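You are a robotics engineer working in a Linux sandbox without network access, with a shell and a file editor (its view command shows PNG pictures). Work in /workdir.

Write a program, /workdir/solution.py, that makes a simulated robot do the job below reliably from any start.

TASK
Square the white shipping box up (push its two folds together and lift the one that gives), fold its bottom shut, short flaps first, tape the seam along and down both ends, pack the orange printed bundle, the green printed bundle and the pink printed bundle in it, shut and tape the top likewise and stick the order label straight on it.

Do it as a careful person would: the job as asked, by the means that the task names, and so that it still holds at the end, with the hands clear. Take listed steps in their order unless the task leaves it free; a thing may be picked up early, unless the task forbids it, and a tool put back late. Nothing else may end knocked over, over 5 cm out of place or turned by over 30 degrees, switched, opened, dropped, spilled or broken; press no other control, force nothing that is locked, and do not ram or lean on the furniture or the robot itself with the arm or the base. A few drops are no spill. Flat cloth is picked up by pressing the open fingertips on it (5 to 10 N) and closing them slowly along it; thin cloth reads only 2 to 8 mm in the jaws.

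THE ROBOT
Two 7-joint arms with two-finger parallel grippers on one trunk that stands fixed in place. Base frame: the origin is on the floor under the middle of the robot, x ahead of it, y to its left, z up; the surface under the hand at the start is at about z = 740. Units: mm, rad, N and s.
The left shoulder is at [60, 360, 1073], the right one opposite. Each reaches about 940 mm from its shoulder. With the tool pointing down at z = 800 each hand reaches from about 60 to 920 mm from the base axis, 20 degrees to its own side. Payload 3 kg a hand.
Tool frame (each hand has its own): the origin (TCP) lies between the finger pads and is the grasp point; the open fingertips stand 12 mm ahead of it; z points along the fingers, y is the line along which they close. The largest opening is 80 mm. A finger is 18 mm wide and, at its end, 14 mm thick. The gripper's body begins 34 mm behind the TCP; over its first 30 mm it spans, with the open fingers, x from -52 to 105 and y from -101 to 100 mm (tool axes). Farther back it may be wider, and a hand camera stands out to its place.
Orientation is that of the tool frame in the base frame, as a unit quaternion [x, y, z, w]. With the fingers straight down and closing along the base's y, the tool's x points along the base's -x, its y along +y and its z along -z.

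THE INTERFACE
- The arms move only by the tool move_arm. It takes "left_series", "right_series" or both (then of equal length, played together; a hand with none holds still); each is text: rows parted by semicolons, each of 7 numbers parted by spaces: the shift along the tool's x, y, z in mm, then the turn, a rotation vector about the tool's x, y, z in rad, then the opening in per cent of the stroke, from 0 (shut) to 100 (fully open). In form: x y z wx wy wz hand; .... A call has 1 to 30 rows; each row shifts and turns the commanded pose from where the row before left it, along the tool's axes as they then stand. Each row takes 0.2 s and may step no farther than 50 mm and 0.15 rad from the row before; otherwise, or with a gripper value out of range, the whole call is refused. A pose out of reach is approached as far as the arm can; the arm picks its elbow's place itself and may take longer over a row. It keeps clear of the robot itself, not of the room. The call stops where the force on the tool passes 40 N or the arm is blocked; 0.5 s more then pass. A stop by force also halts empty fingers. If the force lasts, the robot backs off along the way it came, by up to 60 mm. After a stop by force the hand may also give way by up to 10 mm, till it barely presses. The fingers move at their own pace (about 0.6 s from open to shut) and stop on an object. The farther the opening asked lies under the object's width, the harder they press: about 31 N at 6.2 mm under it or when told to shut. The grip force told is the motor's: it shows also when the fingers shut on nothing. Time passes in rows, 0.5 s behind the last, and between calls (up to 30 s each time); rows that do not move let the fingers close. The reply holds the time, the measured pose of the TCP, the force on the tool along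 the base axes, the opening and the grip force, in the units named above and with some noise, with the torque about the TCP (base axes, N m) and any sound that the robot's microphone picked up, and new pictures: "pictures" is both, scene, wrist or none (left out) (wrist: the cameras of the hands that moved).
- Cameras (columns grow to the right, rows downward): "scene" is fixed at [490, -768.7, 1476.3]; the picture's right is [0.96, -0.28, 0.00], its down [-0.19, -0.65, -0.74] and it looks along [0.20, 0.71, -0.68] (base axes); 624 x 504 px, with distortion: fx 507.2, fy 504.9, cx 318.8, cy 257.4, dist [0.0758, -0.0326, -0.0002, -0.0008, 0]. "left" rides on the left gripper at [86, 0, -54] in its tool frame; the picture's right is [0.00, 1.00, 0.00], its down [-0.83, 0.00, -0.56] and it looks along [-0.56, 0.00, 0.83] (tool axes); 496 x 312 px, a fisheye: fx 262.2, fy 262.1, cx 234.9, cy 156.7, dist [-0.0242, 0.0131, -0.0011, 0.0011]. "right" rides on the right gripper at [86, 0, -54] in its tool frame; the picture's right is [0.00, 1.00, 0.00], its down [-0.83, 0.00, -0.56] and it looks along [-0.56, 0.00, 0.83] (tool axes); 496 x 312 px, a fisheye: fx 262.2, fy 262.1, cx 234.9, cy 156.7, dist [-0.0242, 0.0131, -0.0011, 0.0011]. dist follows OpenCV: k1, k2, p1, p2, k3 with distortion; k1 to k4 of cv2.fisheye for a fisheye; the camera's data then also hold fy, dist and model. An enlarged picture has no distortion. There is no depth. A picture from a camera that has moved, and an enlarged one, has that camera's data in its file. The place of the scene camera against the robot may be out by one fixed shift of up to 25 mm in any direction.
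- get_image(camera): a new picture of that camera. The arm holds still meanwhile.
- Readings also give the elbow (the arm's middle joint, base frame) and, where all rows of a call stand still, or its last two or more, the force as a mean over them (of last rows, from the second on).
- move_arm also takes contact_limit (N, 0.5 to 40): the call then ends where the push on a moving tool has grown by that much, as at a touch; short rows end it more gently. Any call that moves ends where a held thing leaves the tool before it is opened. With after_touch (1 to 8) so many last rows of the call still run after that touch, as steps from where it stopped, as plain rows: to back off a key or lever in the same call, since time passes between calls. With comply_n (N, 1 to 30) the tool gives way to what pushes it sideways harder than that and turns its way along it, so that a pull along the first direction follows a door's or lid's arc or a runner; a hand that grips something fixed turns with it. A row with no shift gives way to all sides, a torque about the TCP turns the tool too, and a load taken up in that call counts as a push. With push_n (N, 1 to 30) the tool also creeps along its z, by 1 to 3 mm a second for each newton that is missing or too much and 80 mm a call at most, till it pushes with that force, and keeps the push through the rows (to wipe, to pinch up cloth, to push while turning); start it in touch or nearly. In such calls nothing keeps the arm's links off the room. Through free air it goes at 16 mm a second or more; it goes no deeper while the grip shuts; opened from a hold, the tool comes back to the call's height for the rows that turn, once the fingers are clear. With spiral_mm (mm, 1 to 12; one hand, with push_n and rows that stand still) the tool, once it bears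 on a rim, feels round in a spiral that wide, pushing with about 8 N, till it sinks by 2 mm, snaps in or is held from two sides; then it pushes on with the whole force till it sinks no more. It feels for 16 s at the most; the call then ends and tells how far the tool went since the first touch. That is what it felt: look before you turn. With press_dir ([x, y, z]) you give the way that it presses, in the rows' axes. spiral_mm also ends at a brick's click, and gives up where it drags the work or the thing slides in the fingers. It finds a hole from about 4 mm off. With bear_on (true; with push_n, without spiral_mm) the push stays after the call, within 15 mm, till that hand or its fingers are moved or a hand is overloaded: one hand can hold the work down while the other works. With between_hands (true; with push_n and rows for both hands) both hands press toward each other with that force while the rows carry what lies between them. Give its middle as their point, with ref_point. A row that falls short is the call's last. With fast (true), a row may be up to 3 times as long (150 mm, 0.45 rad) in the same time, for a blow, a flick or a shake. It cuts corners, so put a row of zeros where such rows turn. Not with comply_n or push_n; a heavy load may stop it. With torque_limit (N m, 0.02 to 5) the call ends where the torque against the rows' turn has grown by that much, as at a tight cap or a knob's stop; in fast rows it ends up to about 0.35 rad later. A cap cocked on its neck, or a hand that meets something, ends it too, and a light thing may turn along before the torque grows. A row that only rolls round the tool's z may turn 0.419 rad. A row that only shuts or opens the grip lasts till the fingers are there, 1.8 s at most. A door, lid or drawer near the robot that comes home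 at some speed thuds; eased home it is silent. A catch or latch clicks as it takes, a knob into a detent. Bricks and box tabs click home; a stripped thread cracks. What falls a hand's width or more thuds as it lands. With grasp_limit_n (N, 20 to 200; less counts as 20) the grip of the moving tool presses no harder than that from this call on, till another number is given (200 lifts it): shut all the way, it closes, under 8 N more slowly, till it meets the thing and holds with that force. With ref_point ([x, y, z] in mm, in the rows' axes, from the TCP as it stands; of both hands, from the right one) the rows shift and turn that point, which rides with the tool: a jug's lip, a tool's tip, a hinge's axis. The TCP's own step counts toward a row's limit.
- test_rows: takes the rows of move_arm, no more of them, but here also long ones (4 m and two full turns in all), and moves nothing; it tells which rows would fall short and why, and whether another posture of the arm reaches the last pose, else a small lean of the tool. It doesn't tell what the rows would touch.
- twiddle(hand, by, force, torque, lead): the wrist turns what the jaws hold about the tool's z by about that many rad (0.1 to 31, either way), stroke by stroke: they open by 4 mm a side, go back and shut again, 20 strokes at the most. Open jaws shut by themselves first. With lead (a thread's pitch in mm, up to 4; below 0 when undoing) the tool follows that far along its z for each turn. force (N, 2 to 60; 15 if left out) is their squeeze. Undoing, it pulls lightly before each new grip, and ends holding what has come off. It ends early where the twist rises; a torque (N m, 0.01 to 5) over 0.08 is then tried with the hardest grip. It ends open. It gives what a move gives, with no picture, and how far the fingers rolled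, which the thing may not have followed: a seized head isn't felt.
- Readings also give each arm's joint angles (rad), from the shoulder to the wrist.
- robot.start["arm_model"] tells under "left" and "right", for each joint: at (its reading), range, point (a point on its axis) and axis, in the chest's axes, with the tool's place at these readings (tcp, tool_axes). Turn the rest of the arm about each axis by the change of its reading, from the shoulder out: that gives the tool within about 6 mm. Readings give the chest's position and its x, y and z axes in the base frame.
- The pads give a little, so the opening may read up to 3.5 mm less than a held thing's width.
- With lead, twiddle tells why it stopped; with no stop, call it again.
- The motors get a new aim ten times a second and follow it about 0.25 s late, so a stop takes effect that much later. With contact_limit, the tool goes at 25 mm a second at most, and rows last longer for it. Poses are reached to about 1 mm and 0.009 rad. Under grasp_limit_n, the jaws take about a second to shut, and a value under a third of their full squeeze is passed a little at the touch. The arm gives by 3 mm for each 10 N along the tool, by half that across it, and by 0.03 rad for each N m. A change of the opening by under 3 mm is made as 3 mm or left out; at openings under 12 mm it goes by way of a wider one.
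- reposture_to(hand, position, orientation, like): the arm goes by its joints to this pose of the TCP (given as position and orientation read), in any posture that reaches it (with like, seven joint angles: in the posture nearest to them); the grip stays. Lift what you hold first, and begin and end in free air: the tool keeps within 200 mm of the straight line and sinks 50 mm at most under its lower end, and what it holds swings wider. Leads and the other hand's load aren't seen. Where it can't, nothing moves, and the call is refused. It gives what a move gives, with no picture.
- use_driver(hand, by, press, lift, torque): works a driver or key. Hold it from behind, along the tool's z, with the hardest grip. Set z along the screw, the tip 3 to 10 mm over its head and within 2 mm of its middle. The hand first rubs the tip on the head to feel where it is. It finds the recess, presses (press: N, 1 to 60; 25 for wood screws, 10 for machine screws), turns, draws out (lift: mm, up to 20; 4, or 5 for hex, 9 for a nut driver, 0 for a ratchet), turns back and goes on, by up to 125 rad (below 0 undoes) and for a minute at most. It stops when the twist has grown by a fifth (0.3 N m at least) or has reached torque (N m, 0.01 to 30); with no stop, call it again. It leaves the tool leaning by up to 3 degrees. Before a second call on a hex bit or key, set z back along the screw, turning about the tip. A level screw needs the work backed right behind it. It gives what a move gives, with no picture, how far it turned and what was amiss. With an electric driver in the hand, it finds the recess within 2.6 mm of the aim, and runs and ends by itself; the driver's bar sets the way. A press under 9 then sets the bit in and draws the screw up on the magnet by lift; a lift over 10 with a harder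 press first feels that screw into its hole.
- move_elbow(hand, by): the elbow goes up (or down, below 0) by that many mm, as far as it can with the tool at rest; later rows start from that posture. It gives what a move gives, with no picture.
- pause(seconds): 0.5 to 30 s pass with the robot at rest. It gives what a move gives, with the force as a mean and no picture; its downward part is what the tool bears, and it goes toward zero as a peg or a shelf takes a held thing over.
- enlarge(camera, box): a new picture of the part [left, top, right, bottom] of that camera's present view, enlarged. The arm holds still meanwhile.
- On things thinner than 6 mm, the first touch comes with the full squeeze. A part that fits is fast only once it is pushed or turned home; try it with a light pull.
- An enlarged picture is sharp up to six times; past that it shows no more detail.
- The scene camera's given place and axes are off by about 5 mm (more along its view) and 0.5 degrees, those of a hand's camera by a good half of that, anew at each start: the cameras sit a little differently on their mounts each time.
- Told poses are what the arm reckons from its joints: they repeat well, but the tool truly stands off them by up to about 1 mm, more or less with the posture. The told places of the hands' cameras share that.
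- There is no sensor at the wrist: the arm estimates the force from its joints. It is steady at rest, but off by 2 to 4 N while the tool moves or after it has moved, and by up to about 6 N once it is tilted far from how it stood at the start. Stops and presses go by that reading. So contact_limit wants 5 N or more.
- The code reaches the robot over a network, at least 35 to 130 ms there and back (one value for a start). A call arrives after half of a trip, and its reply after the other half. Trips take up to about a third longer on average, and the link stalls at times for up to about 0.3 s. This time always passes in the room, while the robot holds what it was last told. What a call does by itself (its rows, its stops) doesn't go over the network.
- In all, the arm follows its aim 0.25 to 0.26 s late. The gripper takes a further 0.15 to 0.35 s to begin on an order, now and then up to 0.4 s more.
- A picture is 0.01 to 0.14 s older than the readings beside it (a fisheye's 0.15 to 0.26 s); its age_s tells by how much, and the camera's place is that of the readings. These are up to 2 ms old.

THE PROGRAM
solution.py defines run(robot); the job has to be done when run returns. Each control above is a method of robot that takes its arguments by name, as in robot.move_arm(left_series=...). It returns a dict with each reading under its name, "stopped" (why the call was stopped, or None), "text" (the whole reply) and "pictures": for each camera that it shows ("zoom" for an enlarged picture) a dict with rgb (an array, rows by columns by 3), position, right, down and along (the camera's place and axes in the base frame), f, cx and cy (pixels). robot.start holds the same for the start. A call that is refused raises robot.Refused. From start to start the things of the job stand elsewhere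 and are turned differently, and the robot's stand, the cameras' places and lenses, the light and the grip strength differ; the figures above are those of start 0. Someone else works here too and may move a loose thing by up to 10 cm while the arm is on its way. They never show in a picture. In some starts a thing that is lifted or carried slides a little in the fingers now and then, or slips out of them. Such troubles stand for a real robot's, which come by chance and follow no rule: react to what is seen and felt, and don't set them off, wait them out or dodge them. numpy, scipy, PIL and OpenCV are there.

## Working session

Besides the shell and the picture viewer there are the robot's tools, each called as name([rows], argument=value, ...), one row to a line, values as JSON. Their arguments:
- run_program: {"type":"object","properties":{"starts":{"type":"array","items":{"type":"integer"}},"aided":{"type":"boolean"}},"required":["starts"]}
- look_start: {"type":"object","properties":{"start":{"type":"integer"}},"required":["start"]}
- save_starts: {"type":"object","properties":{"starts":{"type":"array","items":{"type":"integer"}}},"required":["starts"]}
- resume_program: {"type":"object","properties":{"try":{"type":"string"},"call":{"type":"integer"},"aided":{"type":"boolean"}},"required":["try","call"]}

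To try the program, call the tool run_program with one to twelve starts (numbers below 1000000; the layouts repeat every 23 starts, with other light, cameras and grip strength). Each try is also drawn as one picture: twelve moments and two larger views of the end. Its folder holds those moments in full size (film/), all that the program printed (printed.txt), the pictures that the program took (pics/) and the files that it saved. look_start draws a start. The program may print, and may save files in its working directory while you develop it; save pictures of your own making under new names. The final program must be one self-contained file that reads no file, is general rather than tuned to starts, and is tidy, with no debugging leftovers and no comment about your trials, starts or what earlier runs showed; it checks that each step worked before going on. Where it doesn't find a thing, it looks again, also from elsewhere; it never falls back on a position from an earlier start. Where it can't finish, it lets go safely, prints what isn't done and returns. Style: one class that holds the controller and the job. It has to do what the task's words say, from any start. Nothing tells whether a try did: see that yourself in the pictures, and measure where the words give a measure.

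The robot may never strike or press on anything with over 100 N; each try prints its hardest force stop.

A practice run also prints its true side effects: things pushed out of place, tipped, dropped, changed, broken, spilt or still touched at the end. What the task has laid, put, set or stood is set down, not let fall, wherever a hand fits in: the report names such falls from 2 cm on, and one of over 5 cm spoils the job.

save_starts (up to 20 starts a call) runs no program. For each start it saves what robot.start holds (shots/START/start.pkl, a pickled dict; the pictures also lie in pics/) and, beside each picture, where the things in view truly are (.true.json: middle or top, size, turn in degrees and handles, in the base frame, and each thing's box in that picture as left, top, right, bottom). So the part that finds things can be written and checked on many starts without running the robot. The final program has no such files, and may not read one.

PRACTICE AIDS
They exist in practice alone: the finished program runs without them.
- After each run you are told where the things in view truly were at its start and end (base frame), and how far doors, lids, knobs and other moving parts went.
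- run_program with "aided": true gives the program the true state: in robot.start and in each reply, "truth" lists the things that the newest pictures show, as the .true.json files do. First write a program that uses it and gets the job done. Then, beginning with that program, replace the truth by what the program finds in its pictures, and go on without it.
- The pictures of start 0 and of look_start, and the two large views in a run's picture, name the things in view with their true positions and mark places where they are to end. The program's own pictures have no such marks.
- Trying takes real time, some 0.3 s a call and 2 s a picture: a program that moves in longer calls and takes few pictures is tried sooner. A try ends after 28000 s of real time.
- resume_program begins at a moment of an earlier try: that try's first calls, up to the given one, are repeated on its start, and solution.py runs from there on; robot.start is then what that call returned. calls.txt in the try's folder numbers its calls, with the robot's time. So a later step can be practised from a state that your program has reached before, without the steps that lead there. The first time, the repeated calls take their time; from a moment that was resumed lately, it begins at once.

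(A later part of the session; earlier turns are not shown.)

run_program(starts=[248,241,225,231,239,237], aided=true)

```text
start 248: the program ran to its end; ended at 141 s after 54 calls; force stops 0; side effects: none; picture: runs/153_start248/film.png
truly, at the start (base frame, mm): white shipping box middle [712.0, 105.0, 742.0], turned -87.0 degrees; orange printed bundle middle [764.0, 314.0, 754.0], turned -2.0 degrees; white shipping box inside top [673.0, 103.0, 823.0], turned -87.0 degrees; green printed bundle middle [761.0, 396.0, 754.0], turned -1.0 degrees; pink printed bundle middle [815.0, 539.0, 754.0], turned 26.0 degrees; order label middle [883.0, -445.0, 815.0], turned -112.0 degrees; white shipping box back bottom flap middle [635.0, -60.0, 751.0], turned to 0.0 degrees (shut 90.0, open 0.0); white shipping box right bottom flap middle [642.0, -114.0, 745.0], turned to -0.0 degrees (shut 90.0, open 0.0); white shipping box back wall middle [721.0, -55.0, 751.0], turned to 178.0 degrees (shut 90.0, open 0.0); white shipping box right wall middle [725.0, -110.0, 745.0], turned to 2.0 degrees (shut 90.0, open 0.0); white shipping box left bottom flap middle [627.0, 155.0, 748.0], turned to 0.0 degrees (shut 90.0, open 0.0); white shipping box back top flap middle [808.0, -50.0, 751.0], turned to 0.0 degrees (shut 90.0, open 0.0); red tape gun middle [772.0, -263.0, 769.0], turned 11.0 degrees; white shipping box front bottom flap middle [626.0, 100.0, 742.0], turned to 0.0 degrees (shut 90.0, open 0.0); white shipping box left wall middle [709.0, 160.0, 748.0], turned to 2.0 degrees (shut 90.0, open 0.0); white shipping box front top flap middle [798.0, 110.0, 742.0], turned to 0.0 degrees (shut 90.0, open 0.0)
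truly, at the end (base frame, mm): white shipping box middle [574.0, 39.0, 866.0], turned -89.0 degrees; orange printed bundle middle [764.0, 314.0, 754.0], turned -2.0 degrees; white shipping box inside top [655.0, 40.0, 906.0], turned -89.0 degrees; green printed bundle middle [761.0, 396.0, 754.0], turned -1.0 degrees; pink printed bundle middle [815.0, 539.0, 754.0], turned 26.0 degrees; order label middle [883.0, -445.0, 815.0], turned -112.0 degrees; white shipping box left bottom flap middle [646.0, 138.0, 949.0], turned to 0.0 degrees (shut 90.0, open 0.0); white shipping box right bottom flap middle [646.0, -135.0, 949.0], turned to -0.0 degrees (shut 90.0, open 0.0); white shipping box back bottom flap middle [718.0, -36.0, 953.0], turned to 0.6 degrees (shut 90.0, open 0.0); white shipping box front bottom flap middle [574.0, 39.0, 953.0], turned to 0.1 degrees (shut 90.0, open 0.0); white shipping box left wall middle [646.0, 138.0, 866.0], turned to 61.3 degrees (shut 90.0, open 0.0); white shipping box right wall middle [647.0, -135.0, 866.0], turned to 61.3 degrees (shut 90.0, open 0.0); white shipping box back wall middle [718.0, -36.0, 866.0], turned to 118.7 degrees (shut 90.0, open 0.0); white shipping box left top flap middle [646.0, 138.0, 784.0], turned to 0.0 degrees (shut 90.0, open 0.0); white shipping box right top flap middle [646.0, -135.0, 784.0], turned to -0.0 degrees (shut 90.0, open 0.0); white shipping box back top flap middle [719.0, -36.0, 780.0], turned to 0.0 degrees (shut 90.0, open 0.0)
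truly, parts that move: white shipping box back bottom flap turns from 90 (shut) to 0 (open) degrees: 0 at the start, 0 to 0.6 on the way, 0.6 at the end; white shipping box right bottom flap turns from 90 (shut) to 0 (open) degrees: -0 at the start, -0 to -0 on the way, -0 at the end; white shipping box back wall turns from 90 (shut) to 0 (open) degrees: 178 at the start, 47.9 to 178 on the way, 118.7 at the end; white shipping box right wall turns from 90 (shut) to 0 (open) degrees: 2 at the start, 2 to 132.1 on the way, 61.3 at the end; white shipping box left bottom flap turns from 90 (shut) to 0 (open) degrees: 0 at the start, 0 to 0 on the way, 0 at the end; white shipping box back top flap turns from 90 (shut) to 0 (open) degrees: 0 at the start, 0 to 0 on the way, 0 at the end; white shipping box front bottom flap turns from 90 (shut) to 0 (open) degrees: 0 at the start, 0 to 0.1 on the way, 0.1 at the end; white shipping box left wall turns from 90 (shut) to 0 (open) degrees: 2 at the start, 2 to 132.1 on the way, 61.3 at the end
down [-0.2  1.3  4.8] [0.2 0.7 1.6]  False [653.1  23.7 -90.3] 50.875  True 62.375

start 241: the program ran to its end; ended at 147 s after 54 calls; force stops 0; side effects: none; picture: runs/153_start241/film.png
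truly, at the start (base frame, mm): orange printed bundle middle [777.0, 271.0, 754.0], turned 3.0 degrees; white shipping box inside top [696.0, 88.0, 823.0], turned -87.0 degrees; green printed bundle middle [734.0, 340.0, 754.0], turned -1.0 degrees; pink printed bundle middle [707.0, 462.0, 754.0], turned 148.0 degrees; order label middle [731.0, -485.0, 815.0], turned -102.0 degrees; white shipping box right bottom flap middle [663.0, -128.0, 745.0], turned to -0.0 degrees (shut 90.0, open 0.0); white shipping box back bottom flap middle [657.0, -73.0, 751.0], turned to 0.0 degrees (shut 90.0, open 0.0); red tape gun middle [741.0, -297.0, 769.0], turned -6.0 degrees; white shipping box right wall middle [746.0, -125.0, 745.0], turned to 2.0 degrees (shut 90.0, open 0.0); white shipping box back wall middle [743.0, -69.0, 751.0], turned to 178.0 degrees (shut 90.0, open 0.0); white shipping box left bottom flap middle [651.0, 142.0, 748.0], turned to 0.0 degrees (shut 90.0, open 0.0); white shipping box right top flap middle [828.0, -121.0, 745.0], turned to -0.0 degrees (shut 90.0, open 0.0); white shipping box back top flap middle [829.0, -66.0, 751.0], turned to 0.0 degrees (shut 90.0, open 0.0); white shipping box front bottom flap middle [649.0, 86.0, 742.0], turned to 0.0 degrees (shut 90.0, open 0.0); white shipping box left wall middle [733.0, 145.0, 748.0], turned to 2.0 degrees (shut 90.0, open 0.0); label feeder middle [756.0, -491.0, 777.0], turned -102.0 degrees
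truly, at the end (base frame, mm): white shipping box middle [543.0, -10.0, 866.0], turned -90.0 degrees; orange printed bundle middle [777.0, 271.0, 754.0], turned 3.0 degrees; white shipping box inside top [625.0, -10.0, 906.0], turned -90.0 degrees; green printed bundle middle [734.0, 340.0, 754.0], turned -1.0 degrees; pink printed bundle middle [707.0, 462.0, 754.0], turned 148.0 degrees; order label middle [731.0, -485.0, 815.0], turned -102.0 degrees; white shipping box left bottom flap middle [625.0, 128.0, 949.0], turned to 0.0 degrees (shut 90.0, open 0.0); white shipping box right bottom flap middle [625.0, -146.0, 949.0], turned to 0.0 degrees (shut 90.0, open 0.0); white shipping box back bottom flap middle [707.0, -8.0, 953.0], turned to 0.0 degrees (shut 90.0, open 0.0); white shipping box front bottom flap middle [543.0, -10.0, 953.0], turned to 0.1 degrees (shut 90.0, open 0.0); white shipping box left wall middle [625.0, 128.0, 866.0], turned to 90.6 degrees (shut 90.0, open 0.0); white shipping box right wall middle [625.0, -146.0, 866.0], turned to 90.6 degrees (shut 90.0, open 0.0); white shipping box back wall middle [707.0, -8.0, 866.0], turned to 89.4 degrees (shut 90.0, open 0.0); white shipping box left top flap middle [625.0, 128.0, 784.0], turned to 0.0 degrees (shut 90.0, open 0.0); white shipping box right top flap middle [625.0, -146.0, 784.0], turned to -0.0 degrees (shut 90.0, open 0.0); white shipping box back top flap middle [707.0, -8.0, 780.0], turned to 0.0 degrees (shut 90.0, open 0.0)
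truly, parts that move: white shipping box right bottom flap turns from 90 (shut) to 0 (open) degrees: -0 at the start, -0 to -0 on the way, 0 at the end; white shipping box back bottom flap turns from 90 (shut) to 0 (open) degrees: 0 at the start, 0 to 0 on the way, 0 at the end; white shipping box right wall turns from 90 (shut) to 0 (open) degrees: 2 at the start, 2 to 135 on the way, 90.6 at the end; white shipping box back wall turns from 90 (shut) to 0 (open) degrees: 178 at the start, 45 to 178 on the way, 89.4 at the end; white shipping box left bottom flap turns from 90 (shut) to 0 (open) degrees: 0 at the start, 0 to 0 on the way, 0 at the end; white shipping box right top flap turns from 90 (shut) to 0 (open) degrees: -0 at the start, -0 to -0 on the way, -0 at the end; white shipping box back top flap turns from 90 (shut) to 0 (open) degrees: 0 at the start, 0 to 0 on the way, 0 at the end; white shipping box front bottom flap turns from 90 (shut) to 0 (open) degrees: 0 at the start, 0 to 0.1 on the way, 0.1 at the end
down [0.  3.9 2.3] [ 1.5 -2.8  6.3]  True [608.4 -13.3 -89.8] 69.5  True 90.375

start 225: the program ran to its end; ended at 140 s after 54 calls; force stops 0; side effects: none; picture: runs/153_start225/film.png
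truly, at the start (base frame, mm): white shipping box middle [712.0, 105.0, 742.0], turned -87.0 degrees; orange printed bundle middle [764.0, 314.0, 754.0], turned -2.0 degrees; white shipping box inside top [673.0, 103.0, 823.0], turned -87.0 degrees; green printed bundle middle [761.0, 396.0, 754.0], turned -1.0 degrees; pink printed bundle middle [815.0, 539.0, 754.0], turned 26.0 degrees; order label middle [883.0, -445.0, 815.0], turned -112.0 degrees; white shipping box back bottom flap middle [635.0, -60.0, 751.0], turned to 0.0 degrees (shut 90.0, open 0.0); white shipping box back wall middle [721.0, -55.0, 751.0], turned to 178.0 degrees (shut 90.0, open 0.0); red tape gun middle [772.0, -263.0, 769.0], turned 11.0 degrees; white shipping box back top flap middle [808.0, -50.0, 751.0], turned to 0.0 degrees (shut 90.0, open 0.0); white shipping box left bottom flap middle [627.0, 155.0, 748.0], turned to 0.0 degrees (shut 90.0, open 0.0); white shipping box left wall middle [709.0, 160.0, 748.0], turned to 2.0 degrees (shut 90.0, open 0.0); white shipping box front bottom flap middle [626.0, 100.0, 742.0], turned to 0.0 degrees (shut 90.0, open 0.0); white shipping box left top flap middle [791.0, 165.0, 748.0], turned to 0.0 degrees (shut 90.0, open 0.0); white shipping box front top flap middle [798.0, 110.0, 742.0], turned to 0.0 degrees (shut 90.0, open 0.0); label feeder middle [907.0, -455.0, 777.0], turned -112.0 degrees
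truly, at the end (base frame, mm): white shipping box middle [588.0, -12.0, 866.0], turned -89.0 degrees; orange printed bundle middle [764.0, 314.0, 754.0], turned -2.0 degrees; white shipping box inside top [670.0, -11.0, 906.0], turned -89.0 degrees; green printed bundle middle [761.0, 396.0, 754.0], turned -1.0 degrees; pink printed bundle middle [815.0, 539.0, 754.0], turned 26.0 degrees; order label middle [883.0, -445.0, 815.0], turned -112.0 degrees; white shipping box right bottom flap middle [672.0, -147.0, 949.0], turned to -0.0 degrees (shut 90.0, open 0.0); white shipping box left bottom flap middle [669.0, 127.0, 949.0], turned to 0.0 degrees (shut 90.0, open 0.0); white shipping box front bottom flap middle [588.0, -12.0, 953.0], turned to 0.1 degrees (shut 90.0, open 0.0); white shipping box back bottom flap middle [752.0, -8.0, 953.0], turned to 0.0 degrees (shut 90.0, open 0.0); white shipping box right wall middle [672.0, -147.0, 866.0], turned to 90.5 degrees (shut 90.0, open 0.0); white shipping box left wall middle [669.0, 127.0, 866.0], turned to 90.5 degrees (shut 90.0, open 0.0); white shipping box back wall middle [752.0, -8.0, 866.0], turned to 89.5 degrees (shut 90.0, open 0.0); white shipping box right top flap middle [672.0, -147.0, 784.0], turned to 0.0 degrees (shut 90.0, open 0.0); white shipping box left top flap middle [669.0, 127.0, 784.0], turned to 0.0 degrees (shut 90.0, open 0.0); red tape gun middle [772.0, -263.0, 769.0], turned 11.0 degrees
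truly, parts that move: white shipping box back bottom flap turns from 90 (shut) to 0 (open) degrees: 0 at the start, 0 to 0 on the way, 0 at the end; white shipping box back wall turns from 90 (shut) to 0 (open) degrees: 178 at the start, 45 to 178 on the way, 89.5 at the end; white shipping box back top flap turns from 90 (shut) to 0 (open) degrees: 0 at the start, 0 to 0 on the way, 0 at the end; white shipping box left bottom flap turns from 90 (shut) to 0 (open) degrees: 0 at the start, 0 to 0 on the way, 0 at the end; white shipping box left wall turns from 90 (shut) to 0 (open) degrees: 2 at the start, 2 to 135 on the way, 90.5 at the end; white shipping box front bottom flap turns from 90 (shut) to 0 (open) degrees: 0 at the start, 0 to 0.1 on the way, 0.1 at the end; white shipping box left top flap turns from 90 (shut) to 0 (open) degrees: 0 at the start, 0 to 0 on the way, 0 at the end; white shipping box front top flap turns from 90 (shut) to 0 (open) degrees: 0 at the start, 0 to 1.1 on the way, 1.1 at the end
down [-0.9  4.   2.3] [ 1.3 -3.5  4.8]  True [651.7  37.5 -89.1] 67.5  True 92.75

start 231: the program ran to its end; ended at 122 s after 43 calls; force stops 0; side effects: order box right is still touched; order box back is still touched; order box left is still touched; picture: runs/153_start231/film.png
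truly, at the start (base frame, mm): white shipping box middle [654.0, -73.0, 742.0], turned -96.0 degrees; orange printed bundle middle [696.0, 145.0, 754.0], turned 5.0 degrees; white shipping box inside top [615.0, -69.0, 823.0], turned -96.0 degrees; green printed bundle middle [728.0, 234.0, 754.0], turned -3.0 degrees; pink printed bundle middle [723.0, 315.0, 754.0], turned 6.0 degrees; order label middle [711.0, -589.0, 815.0], turned -100.0 degrees; white shipping box back bottom flap middle [552.0, -223.0, 751.0], turned to 0.0 degrees (shut 90.0, open 0.0); white shipping box back wall middle [638.0, -232.0, 751.0], turned to 178.0 degrees (shut 90.0, open 0.0); white shipping box front bottom flap middle [569.0, -64.0, 742.0], turned to 0.0 degrees (shut 90.0, open 0.0); white shipping box left bottom flap middle [578.0, -10.0, 748.0], turned to 0.0 degrees (shut 90.0, open 0.0); white shipping box back top flap middle [724.0, -241.0, 751.0], turned to 0.0 degrees (shut 90.0, open 0.0); white shipping box left wall middle [660.0, -18.0, 748.0], turned to 2.0 degrees (shut 90.0, open 0.0); white shipping box front top flap middle [740.0, -82.0, 742.0], turned to 0.0 degrees (shut 90.0, open 0.0); white shipping box left top flap middle [742.0, -27.0, 748.0], turned to 0.0 degrees (shut 90.0, open 0.0)
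truly, at the end (base frame, mm): white shipping box middle [607.0, -89.0, 742.0], turned -88.0 degrees; orange printed bundle middle [696.0, 145.0, 754.0], turned 5.0 degrees; green printed bundle middle [728.0, 234.0, 754.0], turned -3.0 degrees; pink printed bundle middle [723.0, 315.0, 754.0], turned 6.0 degrees; order label middle [711.0, -589.0, 815.0], turned -100.0 degrees; white shipping box left wall middle [604.0, 11.0, 815.0], turned to 62.3 degrees (shut 90.0, open 0.0); white shipping box right wall middle [612.0, -263.0, 814.0], turned to 62.3 degrees (shut 90.0, open 0.0); white shipping box left top flap middle [686.0, 13.0, 815.0], turned to 0.0 degrees (shut 90.0, open 0.0); white shipping box left bottom flap middle [521.0, 8.0, 815.0], turned to 0.0 degrees (shut 90.0, open 0.0); white shipping box right bottom flap middle [530.0, -265.0, 813.0], turned to -0.0 degrees (shut 90.0, open 0.0); white shipping box right top flap middle [695.0, -260.0, 813.0], turned to -0.0 degrees (shut 90.0, open 0.0); white shipping box back wall middle [609.0, -163.0, 887.0], turned to 117.7 degrees (shut 90.0, open 0.0); white shipping box back bottom flap middle [523.0, -166.0, 887.0], turned to 0.0 degrees (shut 90.0, open 0.0); white shipping box front top flap middle [693.0, -86.0, 742.0], turned to 0.1 degrees (shut 90.0, open 0.0); white shipping box back top flap middle [696.0, -160.0, 887.0], turned to 0.0 degrees (shut 90.0, open 0.0); white shipping box front bottom flap middle [521.0, -92.0, 742.0], turned to 0.1 degrees (shut 90.0, open 0.0)
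truly, parts that move: white shipping box back bottom flap turns from 90 (shut) to 0 (open) degrees: 0 at the start, 0 to 0 on the way, 0 at the end; white shipping box back wall turns from 90 (shut) to 0 (open) degrees: 178 at the start, 45 to 178 on the way, 117.7 at the end; white shipping box front bottom flap turns from 90 (shut) to 0 (open) degrees: 0 at the start, 0 to 0.1 on the way, 0.1 at the end; white shipping box left bottom flap turns from 90 (shut) to 0 (open) degrees: 0 at the start, 0 to 0 on the way, 0 at the end; white shipping box back top flap turns from 90 (shut) to 0 (open) degrees: 0 at the start, 0 to 0 on the way, 0 at the end; white shipping box left wall turns from 90 (shut) to 0 (open) degrees: 2 at the start, 2 to 135 on the way, 62.3 at the end; white shipping box front top flap turns from 90 (shut) to 0 (open) degrees: 0 at the start, 0 to 0.1 on the way, 0.1 at the end; white shipping box left top flap turns from 90 (shut) to 0 (open) degrees: 0 at the start, 0 to 0 on the way, 0 at the end
down [ 0.2 16.7 -0.2] [ -2.3 -14.7  15.2]  False [ 603.6 -138.8  -89.7] 57.5  ERR the sleeve jams between the hands

start 239: the program ran to its end; ended at 125 s after 43 calls; force stops 0; side effects: order box right is still touched; order box back is still touched; order box left is still touched; picture: runs/153_start239/film.png
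truly, at the start (base frame, mm): white shipping box middle [703.0, 70.0, 742.0], turned -90.0 degrees; orange printed bundle middle [728.0, 265.0, 754.0], turned 1.0 degrees; white shipping box inside top [663.0, 70.0, 823.0], turned -90.0 degrees; green printed bundle middle [734.0, 340.0, 754.0], turned -1.0 degrees; pink printed bundle middle [740.0, 415.0, 754.0], turned 0.0 degrees; order label middle [773.0, -465.0, 815.0], turned -90.0 degrees; white shipping box back bottom flap middle [617.0, -90.0, 751.0], turned to 0.0 degrees (shut 90.0, open 0.0); white shipping box right bottom flap middle [621.0, -145.0, 745.0], turned to -0.0 degrees (shut 90.0, open 0.0); white shipping box back wall middle [703.0, -90.0, 751.0], turned to 178.0 degrees (shut 90.0, open 0.0); white shipping box back top flap middle [789.0, -90.0, 751.0], turned to 0.0 degrees (shut 90.0, open 0.0); red tape gun middle [742.0, -326.0, 769.0], turned 2.0 degrees; white shipping box front bottom flap middle [617.0, 70.0, 742.0], turned to 0.0 degrees (shut 90.0, open 0.0); white shipping box left bottom flap middle [621.0, 125.0, 748.0], turned to 0.0 degrees (shut 90.0, open 0.0); white shipping box front top flap middle [789.0, 70.0, 742.0], turned to 0.0 degrees (shut 90.0, open 0.0); white shipping box left wall middle [703.0, 125.0, 748.0], turned to 2.0 degrees (shut 90.0, open 0.0); white shipping box left top flap middle [785.0, 125.0, 748.0], turned to 0.0 degrees (shut 90.0, open 0.0)
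truly, at the end (base frame, mm): white shipping box middle [606.0, 34.0, 742.0], turned -89.0 degrees; orange printed bundle middle [793.0, 260.0, 754.0], turned 1.0 degrees; green printed bundle middle [734.0, 340.0, 754.0], turned -1.0 degrees; pink printed bundle middle [740.0, 415.0, 754.0], turned 0.0 degrees; order label middle [773.0, -465.0, 815.0], turned -90.0 degrees; white shipping box left wall middle [604.0, 133.0, 815.0], turned to 61.9 degrees (shut 90.0, open 0.0); white shipping box right wall middle [611.0, -140.0, 813.0], turned to 61.9 degrees (shut 90.0, open 0.0); white shipping box left top flap middle [686.0, 135.0, 815.0], turned to 0.0 degrees (shut 90.0, open 0.0); white shipping box left bottom flap middle [522.0, 131.0, 815.0], turned to 0.0 degrees (shut 90.0, open 0.0); white shipping box right bottom flap middle [528.0, -142.0, 813.0], turned to 0.0 degrees (shut 90.0, open 0.0); white shipping box right top flap middle [693.0, -138.0, 813.0], turned to -0.0 degrees (shut 90.0, open 0.0); white shipping box back wall middle [608.0, -41.0, 887.0], turned to 118.1 degrees (shut 90.0, open 0.0); white shipping box back bottom flap middle [522.0, -43.0, 887.0], turned to 0.0 degrees (shut 90.0, open 0.0); white shipping box front top flap middle [693.0, 36.0, 742.0], turned to 0.1 degrees (shut 90.0, open 0.0); white shipping box back top flap middle [695.0, -39.0, 887.0], turned to 0.0 degrees (shut 90.0, open 0.0); white shipping box front bottom flap middle [520.0, 32.0, 742.0], turned to 0.1 degrees (shut 90.0, open 0.0)
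truly, parts that move: white shipping box back bottom flap turns from 90 (shut) to 0 (open) degrees: 0 at the start, 0 to 0 on the way, 0 at the end; white shipping box right bottom flap turns from 90 (shut) to 0 (open) degrees: -0 at the start, -0 to -0 on the way, 0 at the end; white shipping box back wall turns from 90 (shut) to 0 (open) degrees: 178 at the start, 45 to 178 on the way, 118.1 at the end; white shipping box back top flap turns from 90 (shut) to 0 (open) degrees: 0 at the start, 0 to 0 on the way, 0 at the end; white shipping box front bottom flap turns from 90 (shut) to 0 (open) degrees: 0 at the start, 0 to 0.1 on the way, 0.1 at the end; white shipping box left bottom flap turns from 90 (shut) to 0 (open) degrees: 0 at the start, 0 to 0 on the way, 0 at the end; white shipping box front top flap turns from 90 (shut) to 0 (open) degrees: 0 at the start, 0 to 0.1 on the way, 0.1 at the end; white shipping box left wall turns from 90 (shut) to 0 (open) degrees: 2 at the start, 2 to 135 on the way, 61.9 at the end
down [ 1.7 18.6  1.6] [  1.6 -14.2  15.2]  False [605.8 -15.8 -90.2] 56.625  ERR the sleeve jams between the hands

start 237: the program ran to its end; ended at 144 s after 54 calls; force stops 0; side effects: none; picture: runs/153_start237/film.png
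truly, at the start (base frame, mm): white shipping box middle [666.0, 113.0, 742.0], turned -86.0 degrees; orange printed bundle middle [733.0, 300.0, 754.0], turned -4.0 degrees; white shipping box inside top [627.0, 111.0, 823.0], turned -86.0 degrees; green printed bundle middle [843.0, 400.0, 754.0], turned 2.0 degrees; pink printed bundle middle [779.0, 493.0, 754.0], turned -15.0 degrees; order label middle [897.0, -426.0, 815.0], turned -92.0 degrees; white shipping box back bottom flap middle [590.0, -52.0, 751.0], turned to 0.0 degrees (shut 90.0, open 0.0); white shipping box back wall middle [676.0, -47.0, 751.0], turned to 178.0 degrees (shut 90.0, open 0.0); white shipping box front bottom flap middle [580.0, 108.0, 742.0], turned to 0.0 degrees (shut 90.0, open 0.0); white shipping box left bottom flap middle [581.0, 163.0, 748.0], turned to 0.0 degrees (shut 90.0, open 0.0); white shipping box left wall middle [663.0, 168.0, 748.0], turned to 2.0 degrees (shut 90.0, open 0.0); white shipping box back top flap middle [762.0, -41.0, 751.0], turned to 0.0 degrees (shut 90.0, open 0.0); white shipping box left top flap middle [745.0, 173.0, 748.0], turned to 0.0 degrees (shut 90.0, open 0.0); white shipping box front top flap middle [752.0, 118.0, 742.0], turned to 0.0 degrees (shut 90.0, open 0.0)
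truly, at the end (base frame, mm): white shipping box middle [593.0, -10.0, 866.0], turned -90.0 degrees; orange printed bundle middle [733.0, 300.0, 754.0], turned -4.0 degrees; white shipping box inside top [675.0, -10.0, 906.0], turned -90.0 degrees; green printed bundle middle [843.0, 400.0, 754.0], turned 2.0 degrees; pink printed bundle middle [779.0, 493.0, 754.0], turned -15.0 degrees; order label middle [897.0, -426.0, 815.0], turned -92.0 degrees; white shipping box left bottom flap middle [674.0, 126.0, 949.0], turned to 0.0 degrees (shut 90.0, open 0.0); white shipping box right bottom flap middle [676.0, -147.0, 949.0], turned to -0.0 degrees (shut 90.0, open 0.0); white shipping box front bottom flap middle [593.0, -10.0, 953.0], turned to 0.1 degrees (shut 90.0, open 0.0); white shipping box back bottom flap middle [757.0, -10.0, 953.0], turned to 0.0 degrees (shut 90.0, open 0.0); white shipping box left wall middle [674.0, 126.0, 866.0], turned to 89.5 degrees (shut 90.0, open 0.0); white shipping box right wall middle [676.0, -147.0, 866.0], turned to 89.5 degrees (shut 90.0, open 0.0); white shipping box back wall middle [757.0, -10.0, 866.0], turned to 90.5 degrees (shut 90.0, open 0.0); white shipping box left top flap middle [674.0, 126.0, 784.0], turned to 0.0 degrees (shut 90.0, open 0.0); white shipping box right top flap middle [676.0, -147.0, 784.0], turned to 0.0 degrees (shut 90.0, open 0.0); white shipping box front top flap middle [594.0, -10.0, 780.0], turned to 0.9 degrees (shut 90.0, open 0.0)
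truly, parts that move: white shipping box back bottom flap turns from 90 (shut) to 0 (open) degrees: 0 at the start, 0 to 0 on the way, 0 at the end; white shipping box back wall turns from 90 (shut) to 0 (open) degrees: 178 at the start, 45 to 178 on the way, 90.5 at the end; white shipping box front bottom flap turns from 90 (shut) to 0 (open) degrees: 0 at the start, 0 to 0.1 on the way, 0.1 at the end; white shipping box left bottom flap turns from 90 (shut) to 0 (open) degrees: 0 at the start, 0 to 0 on the way, 0 at the end; white shipping box left wall turns from 90 (shut) to 0 (open) degrees: 2 at the start, 2 to 135 on the way, 89.5 at the end; white shipping box back top flap turns from 90 (shut) to 0 (open) degrees: 0 at the start, 0 to 0.1 on the way, 0.1 at the end; white shipping box left top flap turns from 90 (shut) to 0 (open) degrees: 0 at the start, 0 to 0 on the way, 0 at the end; white shipping box front top flap turns from 90 (shut) to 0 (open) degrees: 0 at the start, 0 to 0.9 on the way, 0.9 at the end
down [-1.1  3.   3.7] [-0.3 -2.9  7.1]  True [656.7  27.5 -90. ] 69.125  True 88.75
```

```bash
cd /workdir && cp src_bak_146/* src/ && cp dev/final_v146.py solution.py && cmp dev/final_v146.py solution.py && echo same && wc -l solution.py && awk 'length>120' solution.py | wc -l && ls src && cat dev/p1.py
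```

```text
same
1774 solution.py
0
a_head.py
b_vision.py
c_ctrl.py
d_look.py
e_job.py
y_aids.py
y_exp.py
z_dev.py
def run(robot):
    p=Probe(robot); both=p.both
    def spy(w,st,**o):
        r=both(w,st,**o)
        if w.__name__=='past_fold': print('down',p.force('left'),p.force('right'),p.heard,end=' ')
        return r
    p.both=spy; p.survey()
    try:
        p.open_flat(); print(p.sees_open_sleeve(),p.box,p.corner,p.heard,end=' ')
        p.stand_up(); print(p.sees_box('upturned','sleeve'),p.corner)
    except RuntimeError as e: print('ERR',e)
```

```bash
cd /workdir && grep -n "def " solution.py
```

```text
83:def unit(vector):
87:def turn(axis, angle):
91:def cos(angle):
95:def sin(angle):
99:def frame(z, x):
106:def axes(spot, height=0.0):
112:def downward(camera, lean=0.0, toward=None):
117:def resting(point, normal, rotation, opening=0.0):
124:def shifted(waypoint, shift):
128:def raised(waypoint, height):
132:def bearing(vector):
136:def stretch(hand, waypoint):
141:def clearance(spot, half_long, half_wide, things):
149:def hand_clearance(waypoint, things):
156:def reaching(hand, place, rotation):
166:def last_joint(hand, waypoint):
177:def view(picture):
182:def project(picture, points):
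191:def tones(rgb):
205:def white_balance(rgb):
213:def sample(picture, tone, points, spread=0):
224:def match(pictures, model, poses, width):
226:    def placed(points):
243:def fit(pictures, build, guess, spans, step=8.0):
248:    def grid(centre, counts, pace):
253:    def scores(poses, width):
276:def edge(tone, start, end, inward=None, count=10):
280:def sides(tone, half_long, half_wide, height, count, middle=(0.0, 0.0)):
286:def ends(tone, half_long, half_wide, height, count, middle=(0.0, 0.0)):
292:def outline(tone, half_long, half_wide, height, count, middle=(0.0, 0.0)):
297:def pads_model(opening):
307:def flat_model(_):
311:def sleeve_model(corner):
320:def rims(height, corner, short):
329:def upturned_model(corner):
333:def half_shut_model(_):
339:def upright_model(_):
343:def long_flaps_model(end, angle):
356:def shut_model(height):
362:def held_shut_model(height):
372:def bands(width, height):
377:def packed_model(colour, width, height, _):
383:def bundle_model(colour, _):
388:def overturned_model(width, height, _):
394:def held_model(colour, width, thickness, middle, pitch):
402:def gun_model(_):
408:def fallen_handle():
413:def overturned_gun_model(_):
421:def askew_gun_model(_):
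427:def label_model(_):
431:def stuck_label_model(_):
438:def table_model(_):
442:def tape_model(height):
473:    def __init__(self, robot):
495:    def pose(self, hand):
499:    def force(self, hand):
502:    def torque(self, hand):
505:    def width(self, hand):
508:    def holds(self, hand, thickness):
511:    def section(self, hand):
515:    def hears(self, sound):
520:    def note(self, reply):
525:    def move(self, left=None, right=None, step=45.0, swing=8.0, settle=0, may_stop=False, **options):
567:    def rows(track):
573:    def both(self, waypoint, stages, **options):
577:    def grip(self, opening, *hands, **options):
580:    def rise(self, height, *hands, **options):
584:    def press(self, hand, depth, force):
590:    def drag(self, name, hand, press, shift):
599:    def travel(self, height, left=None, right=None, **options):
618:    def true_up(self, *hands):
626:    def keep_bent(self, seconds):
630:    def repose(self, hand, waypoint, posture):
643:    def go_home(self, *hands):
649:    def hover(self, centre, side, apart, height):
656:    def look(self, *hands):
664:    def find(self, model, spot, spans, step=8.0, shape=(0.0, 0.0)):
669:    def calibrate(self, hand):
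678:    def locate(self, name, guess, spans):
691:    def search(self, names, *hands):
701:    def survey(self):
716:    def look_at(self, name, height):
739:    def follow_things(self):
747:    def look_at_box(self, *states):
770:    def watch_box(self, hand):
780:    def sees_box(self, state, otherwise):
784:    def sees_open_sleeve(self):
787:    def look_at_held_flaps(self, end):
798:    def sees_gun_below(self):
804:    def sees_gun_back(self):
809:    def sees_label_on_feeder(self):
814:    def label_on_box(self):
821:    def sees_label_straight(self):
827:    def sees_tape(self, end):
831:    def faces_in_box(self):
844:    def sees_in_box(self, faces):
848:    def sees_bundles_covered(self):
851:    def look_at_held_bundle(self, hand, colour):
868:    def place_for_flat(self):
869:        def merit(spot):
877:    def lay_out(self):
879:        def press(hand, spot, height):
897:    def open_flat(self):
905:        def on_fold(hand, long_up, short_up, squeeze, lean=0.0, slide=0.0, lift=0.0):
937:    def clamp(point, outward, axis, roll, tilt):
942:    def unclamp(self):
947:    def stand_up(self):
954:        def on_end(hand, part, apart, lift=0.0):
977:    def on_long_flap(self, hand, spot, corner, height, opening):
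984:    def take_long_flaps(self, corner):
995:    def leave_long_flaps(self):
1000:    def square(self):
1002:        def shear(*corners):
1020:    def fold_short_bottom(self):
1025:        def on_flap(hand, inward, up):
1035:    def place_for_box(self):
1037:        def cost(spot):
1044:        def turned(x, y):
1052:    def carry_box(self):
1054:        def carry():
1062:        def arrived():
1074:    def behind_long_flap(self, hand, end, shut, reach, lean, gap=0.0):
1086:    def fold_long(self, end):
1088:        def on_flap(hand, *stage):
1096:    def on_seam(self, end, along, aside, swivel, lean, gap, opening):
1101:    def take_over_flaps(self, end):
1103:        def astride(shut, gap=0.0):
1114:    def fold_short_top(self):
1118:        def on_flap(hand, inward, up):
1131:    def over_shorts(self, height, aside=-25.0):
1136:    def hold_short_top(self):
1146:    def fold_spread(self):
1148:        def on_long(hand, *stage):
1168:    def on_gun(self, lift, opening=None, back=0.0):
1172:    def gun_route(self):
1182:    def room_for(self, footprint, spot, *boxes):
1189:    def shift_for_gun(self, lying, *boxes):
1194:        def room(footprint, shift):
1197:        def roll(spot):
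1210:    def on_roll(self, point, shift):
1212:        def leaned(heading):
1215:        def room(block, heading):
1227:    def tip_gun(self):
1241:    def level_gun(self):
1252:    def right_gun(self):
1254:        def on_end(spot, camera, up, ahead=0.0, lean=0.0):
1272:    def make_room_at_gun(self):
1292:    def grip_gun(self):
1306:    def fetch_gun(self, end):
1332:    def lay_gun(self):
1350:    def return_gun(self):
1356:    def with_gun(self, end, along, up, lean=0.0, twist=0.0):
1366:    def roller(self, end):
1371:    def tape_far_end(self, end):
1392:    def tape_seam(self, end):
1414:    def tape_near_end(self, end):
1433:    def cut_tape(self, end, push):
1448:    def tape(self, end):
1464:    def seal(self, end):
1481:    def hold_box_top(self, end, along):
1487:    def leave_box_top(self):
1493:    def turn_over(self):
1497:        def on_wall(hand, height, apart, part, back=0.0):
1516:    def spread(self):
1520:        def on_flap(hand, outward, up, lean=0.0):
1531:    def faults(self, hand, waypoint, box):
1538:    def grasp_for(self, colour, spot, box):
1555:    def drag_for(self, colour):
1575:    def pick_bundle(self, colour):
1600:    def return_bundle(self, hand, grip):
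1607:    def with_bundle(self, aside, height, roll):
1613:    def lay_in(self, colour):
1629:    def pack(self, colour):
1637:    def with_label(point, forward, pitch, opening):
1641:    def peel_label(self):
1647:        def at_bar(back, up, pitch, opening):
1659:    def fetch_label(self):
1668:    def lay_label(self):
1673:        def over_box(along, up, pitch, opening=0.0):
1688:    def rub_label(self):
1699:    def stick_label(self):
1713:    def release(self):
1720:    def let_go(self):
1727:    def persist(self, step, is_done):
1740:    def advance(self, step, result):
1744:    def steps(self):
1759:    def work(self):
1773:def run(robot):
```

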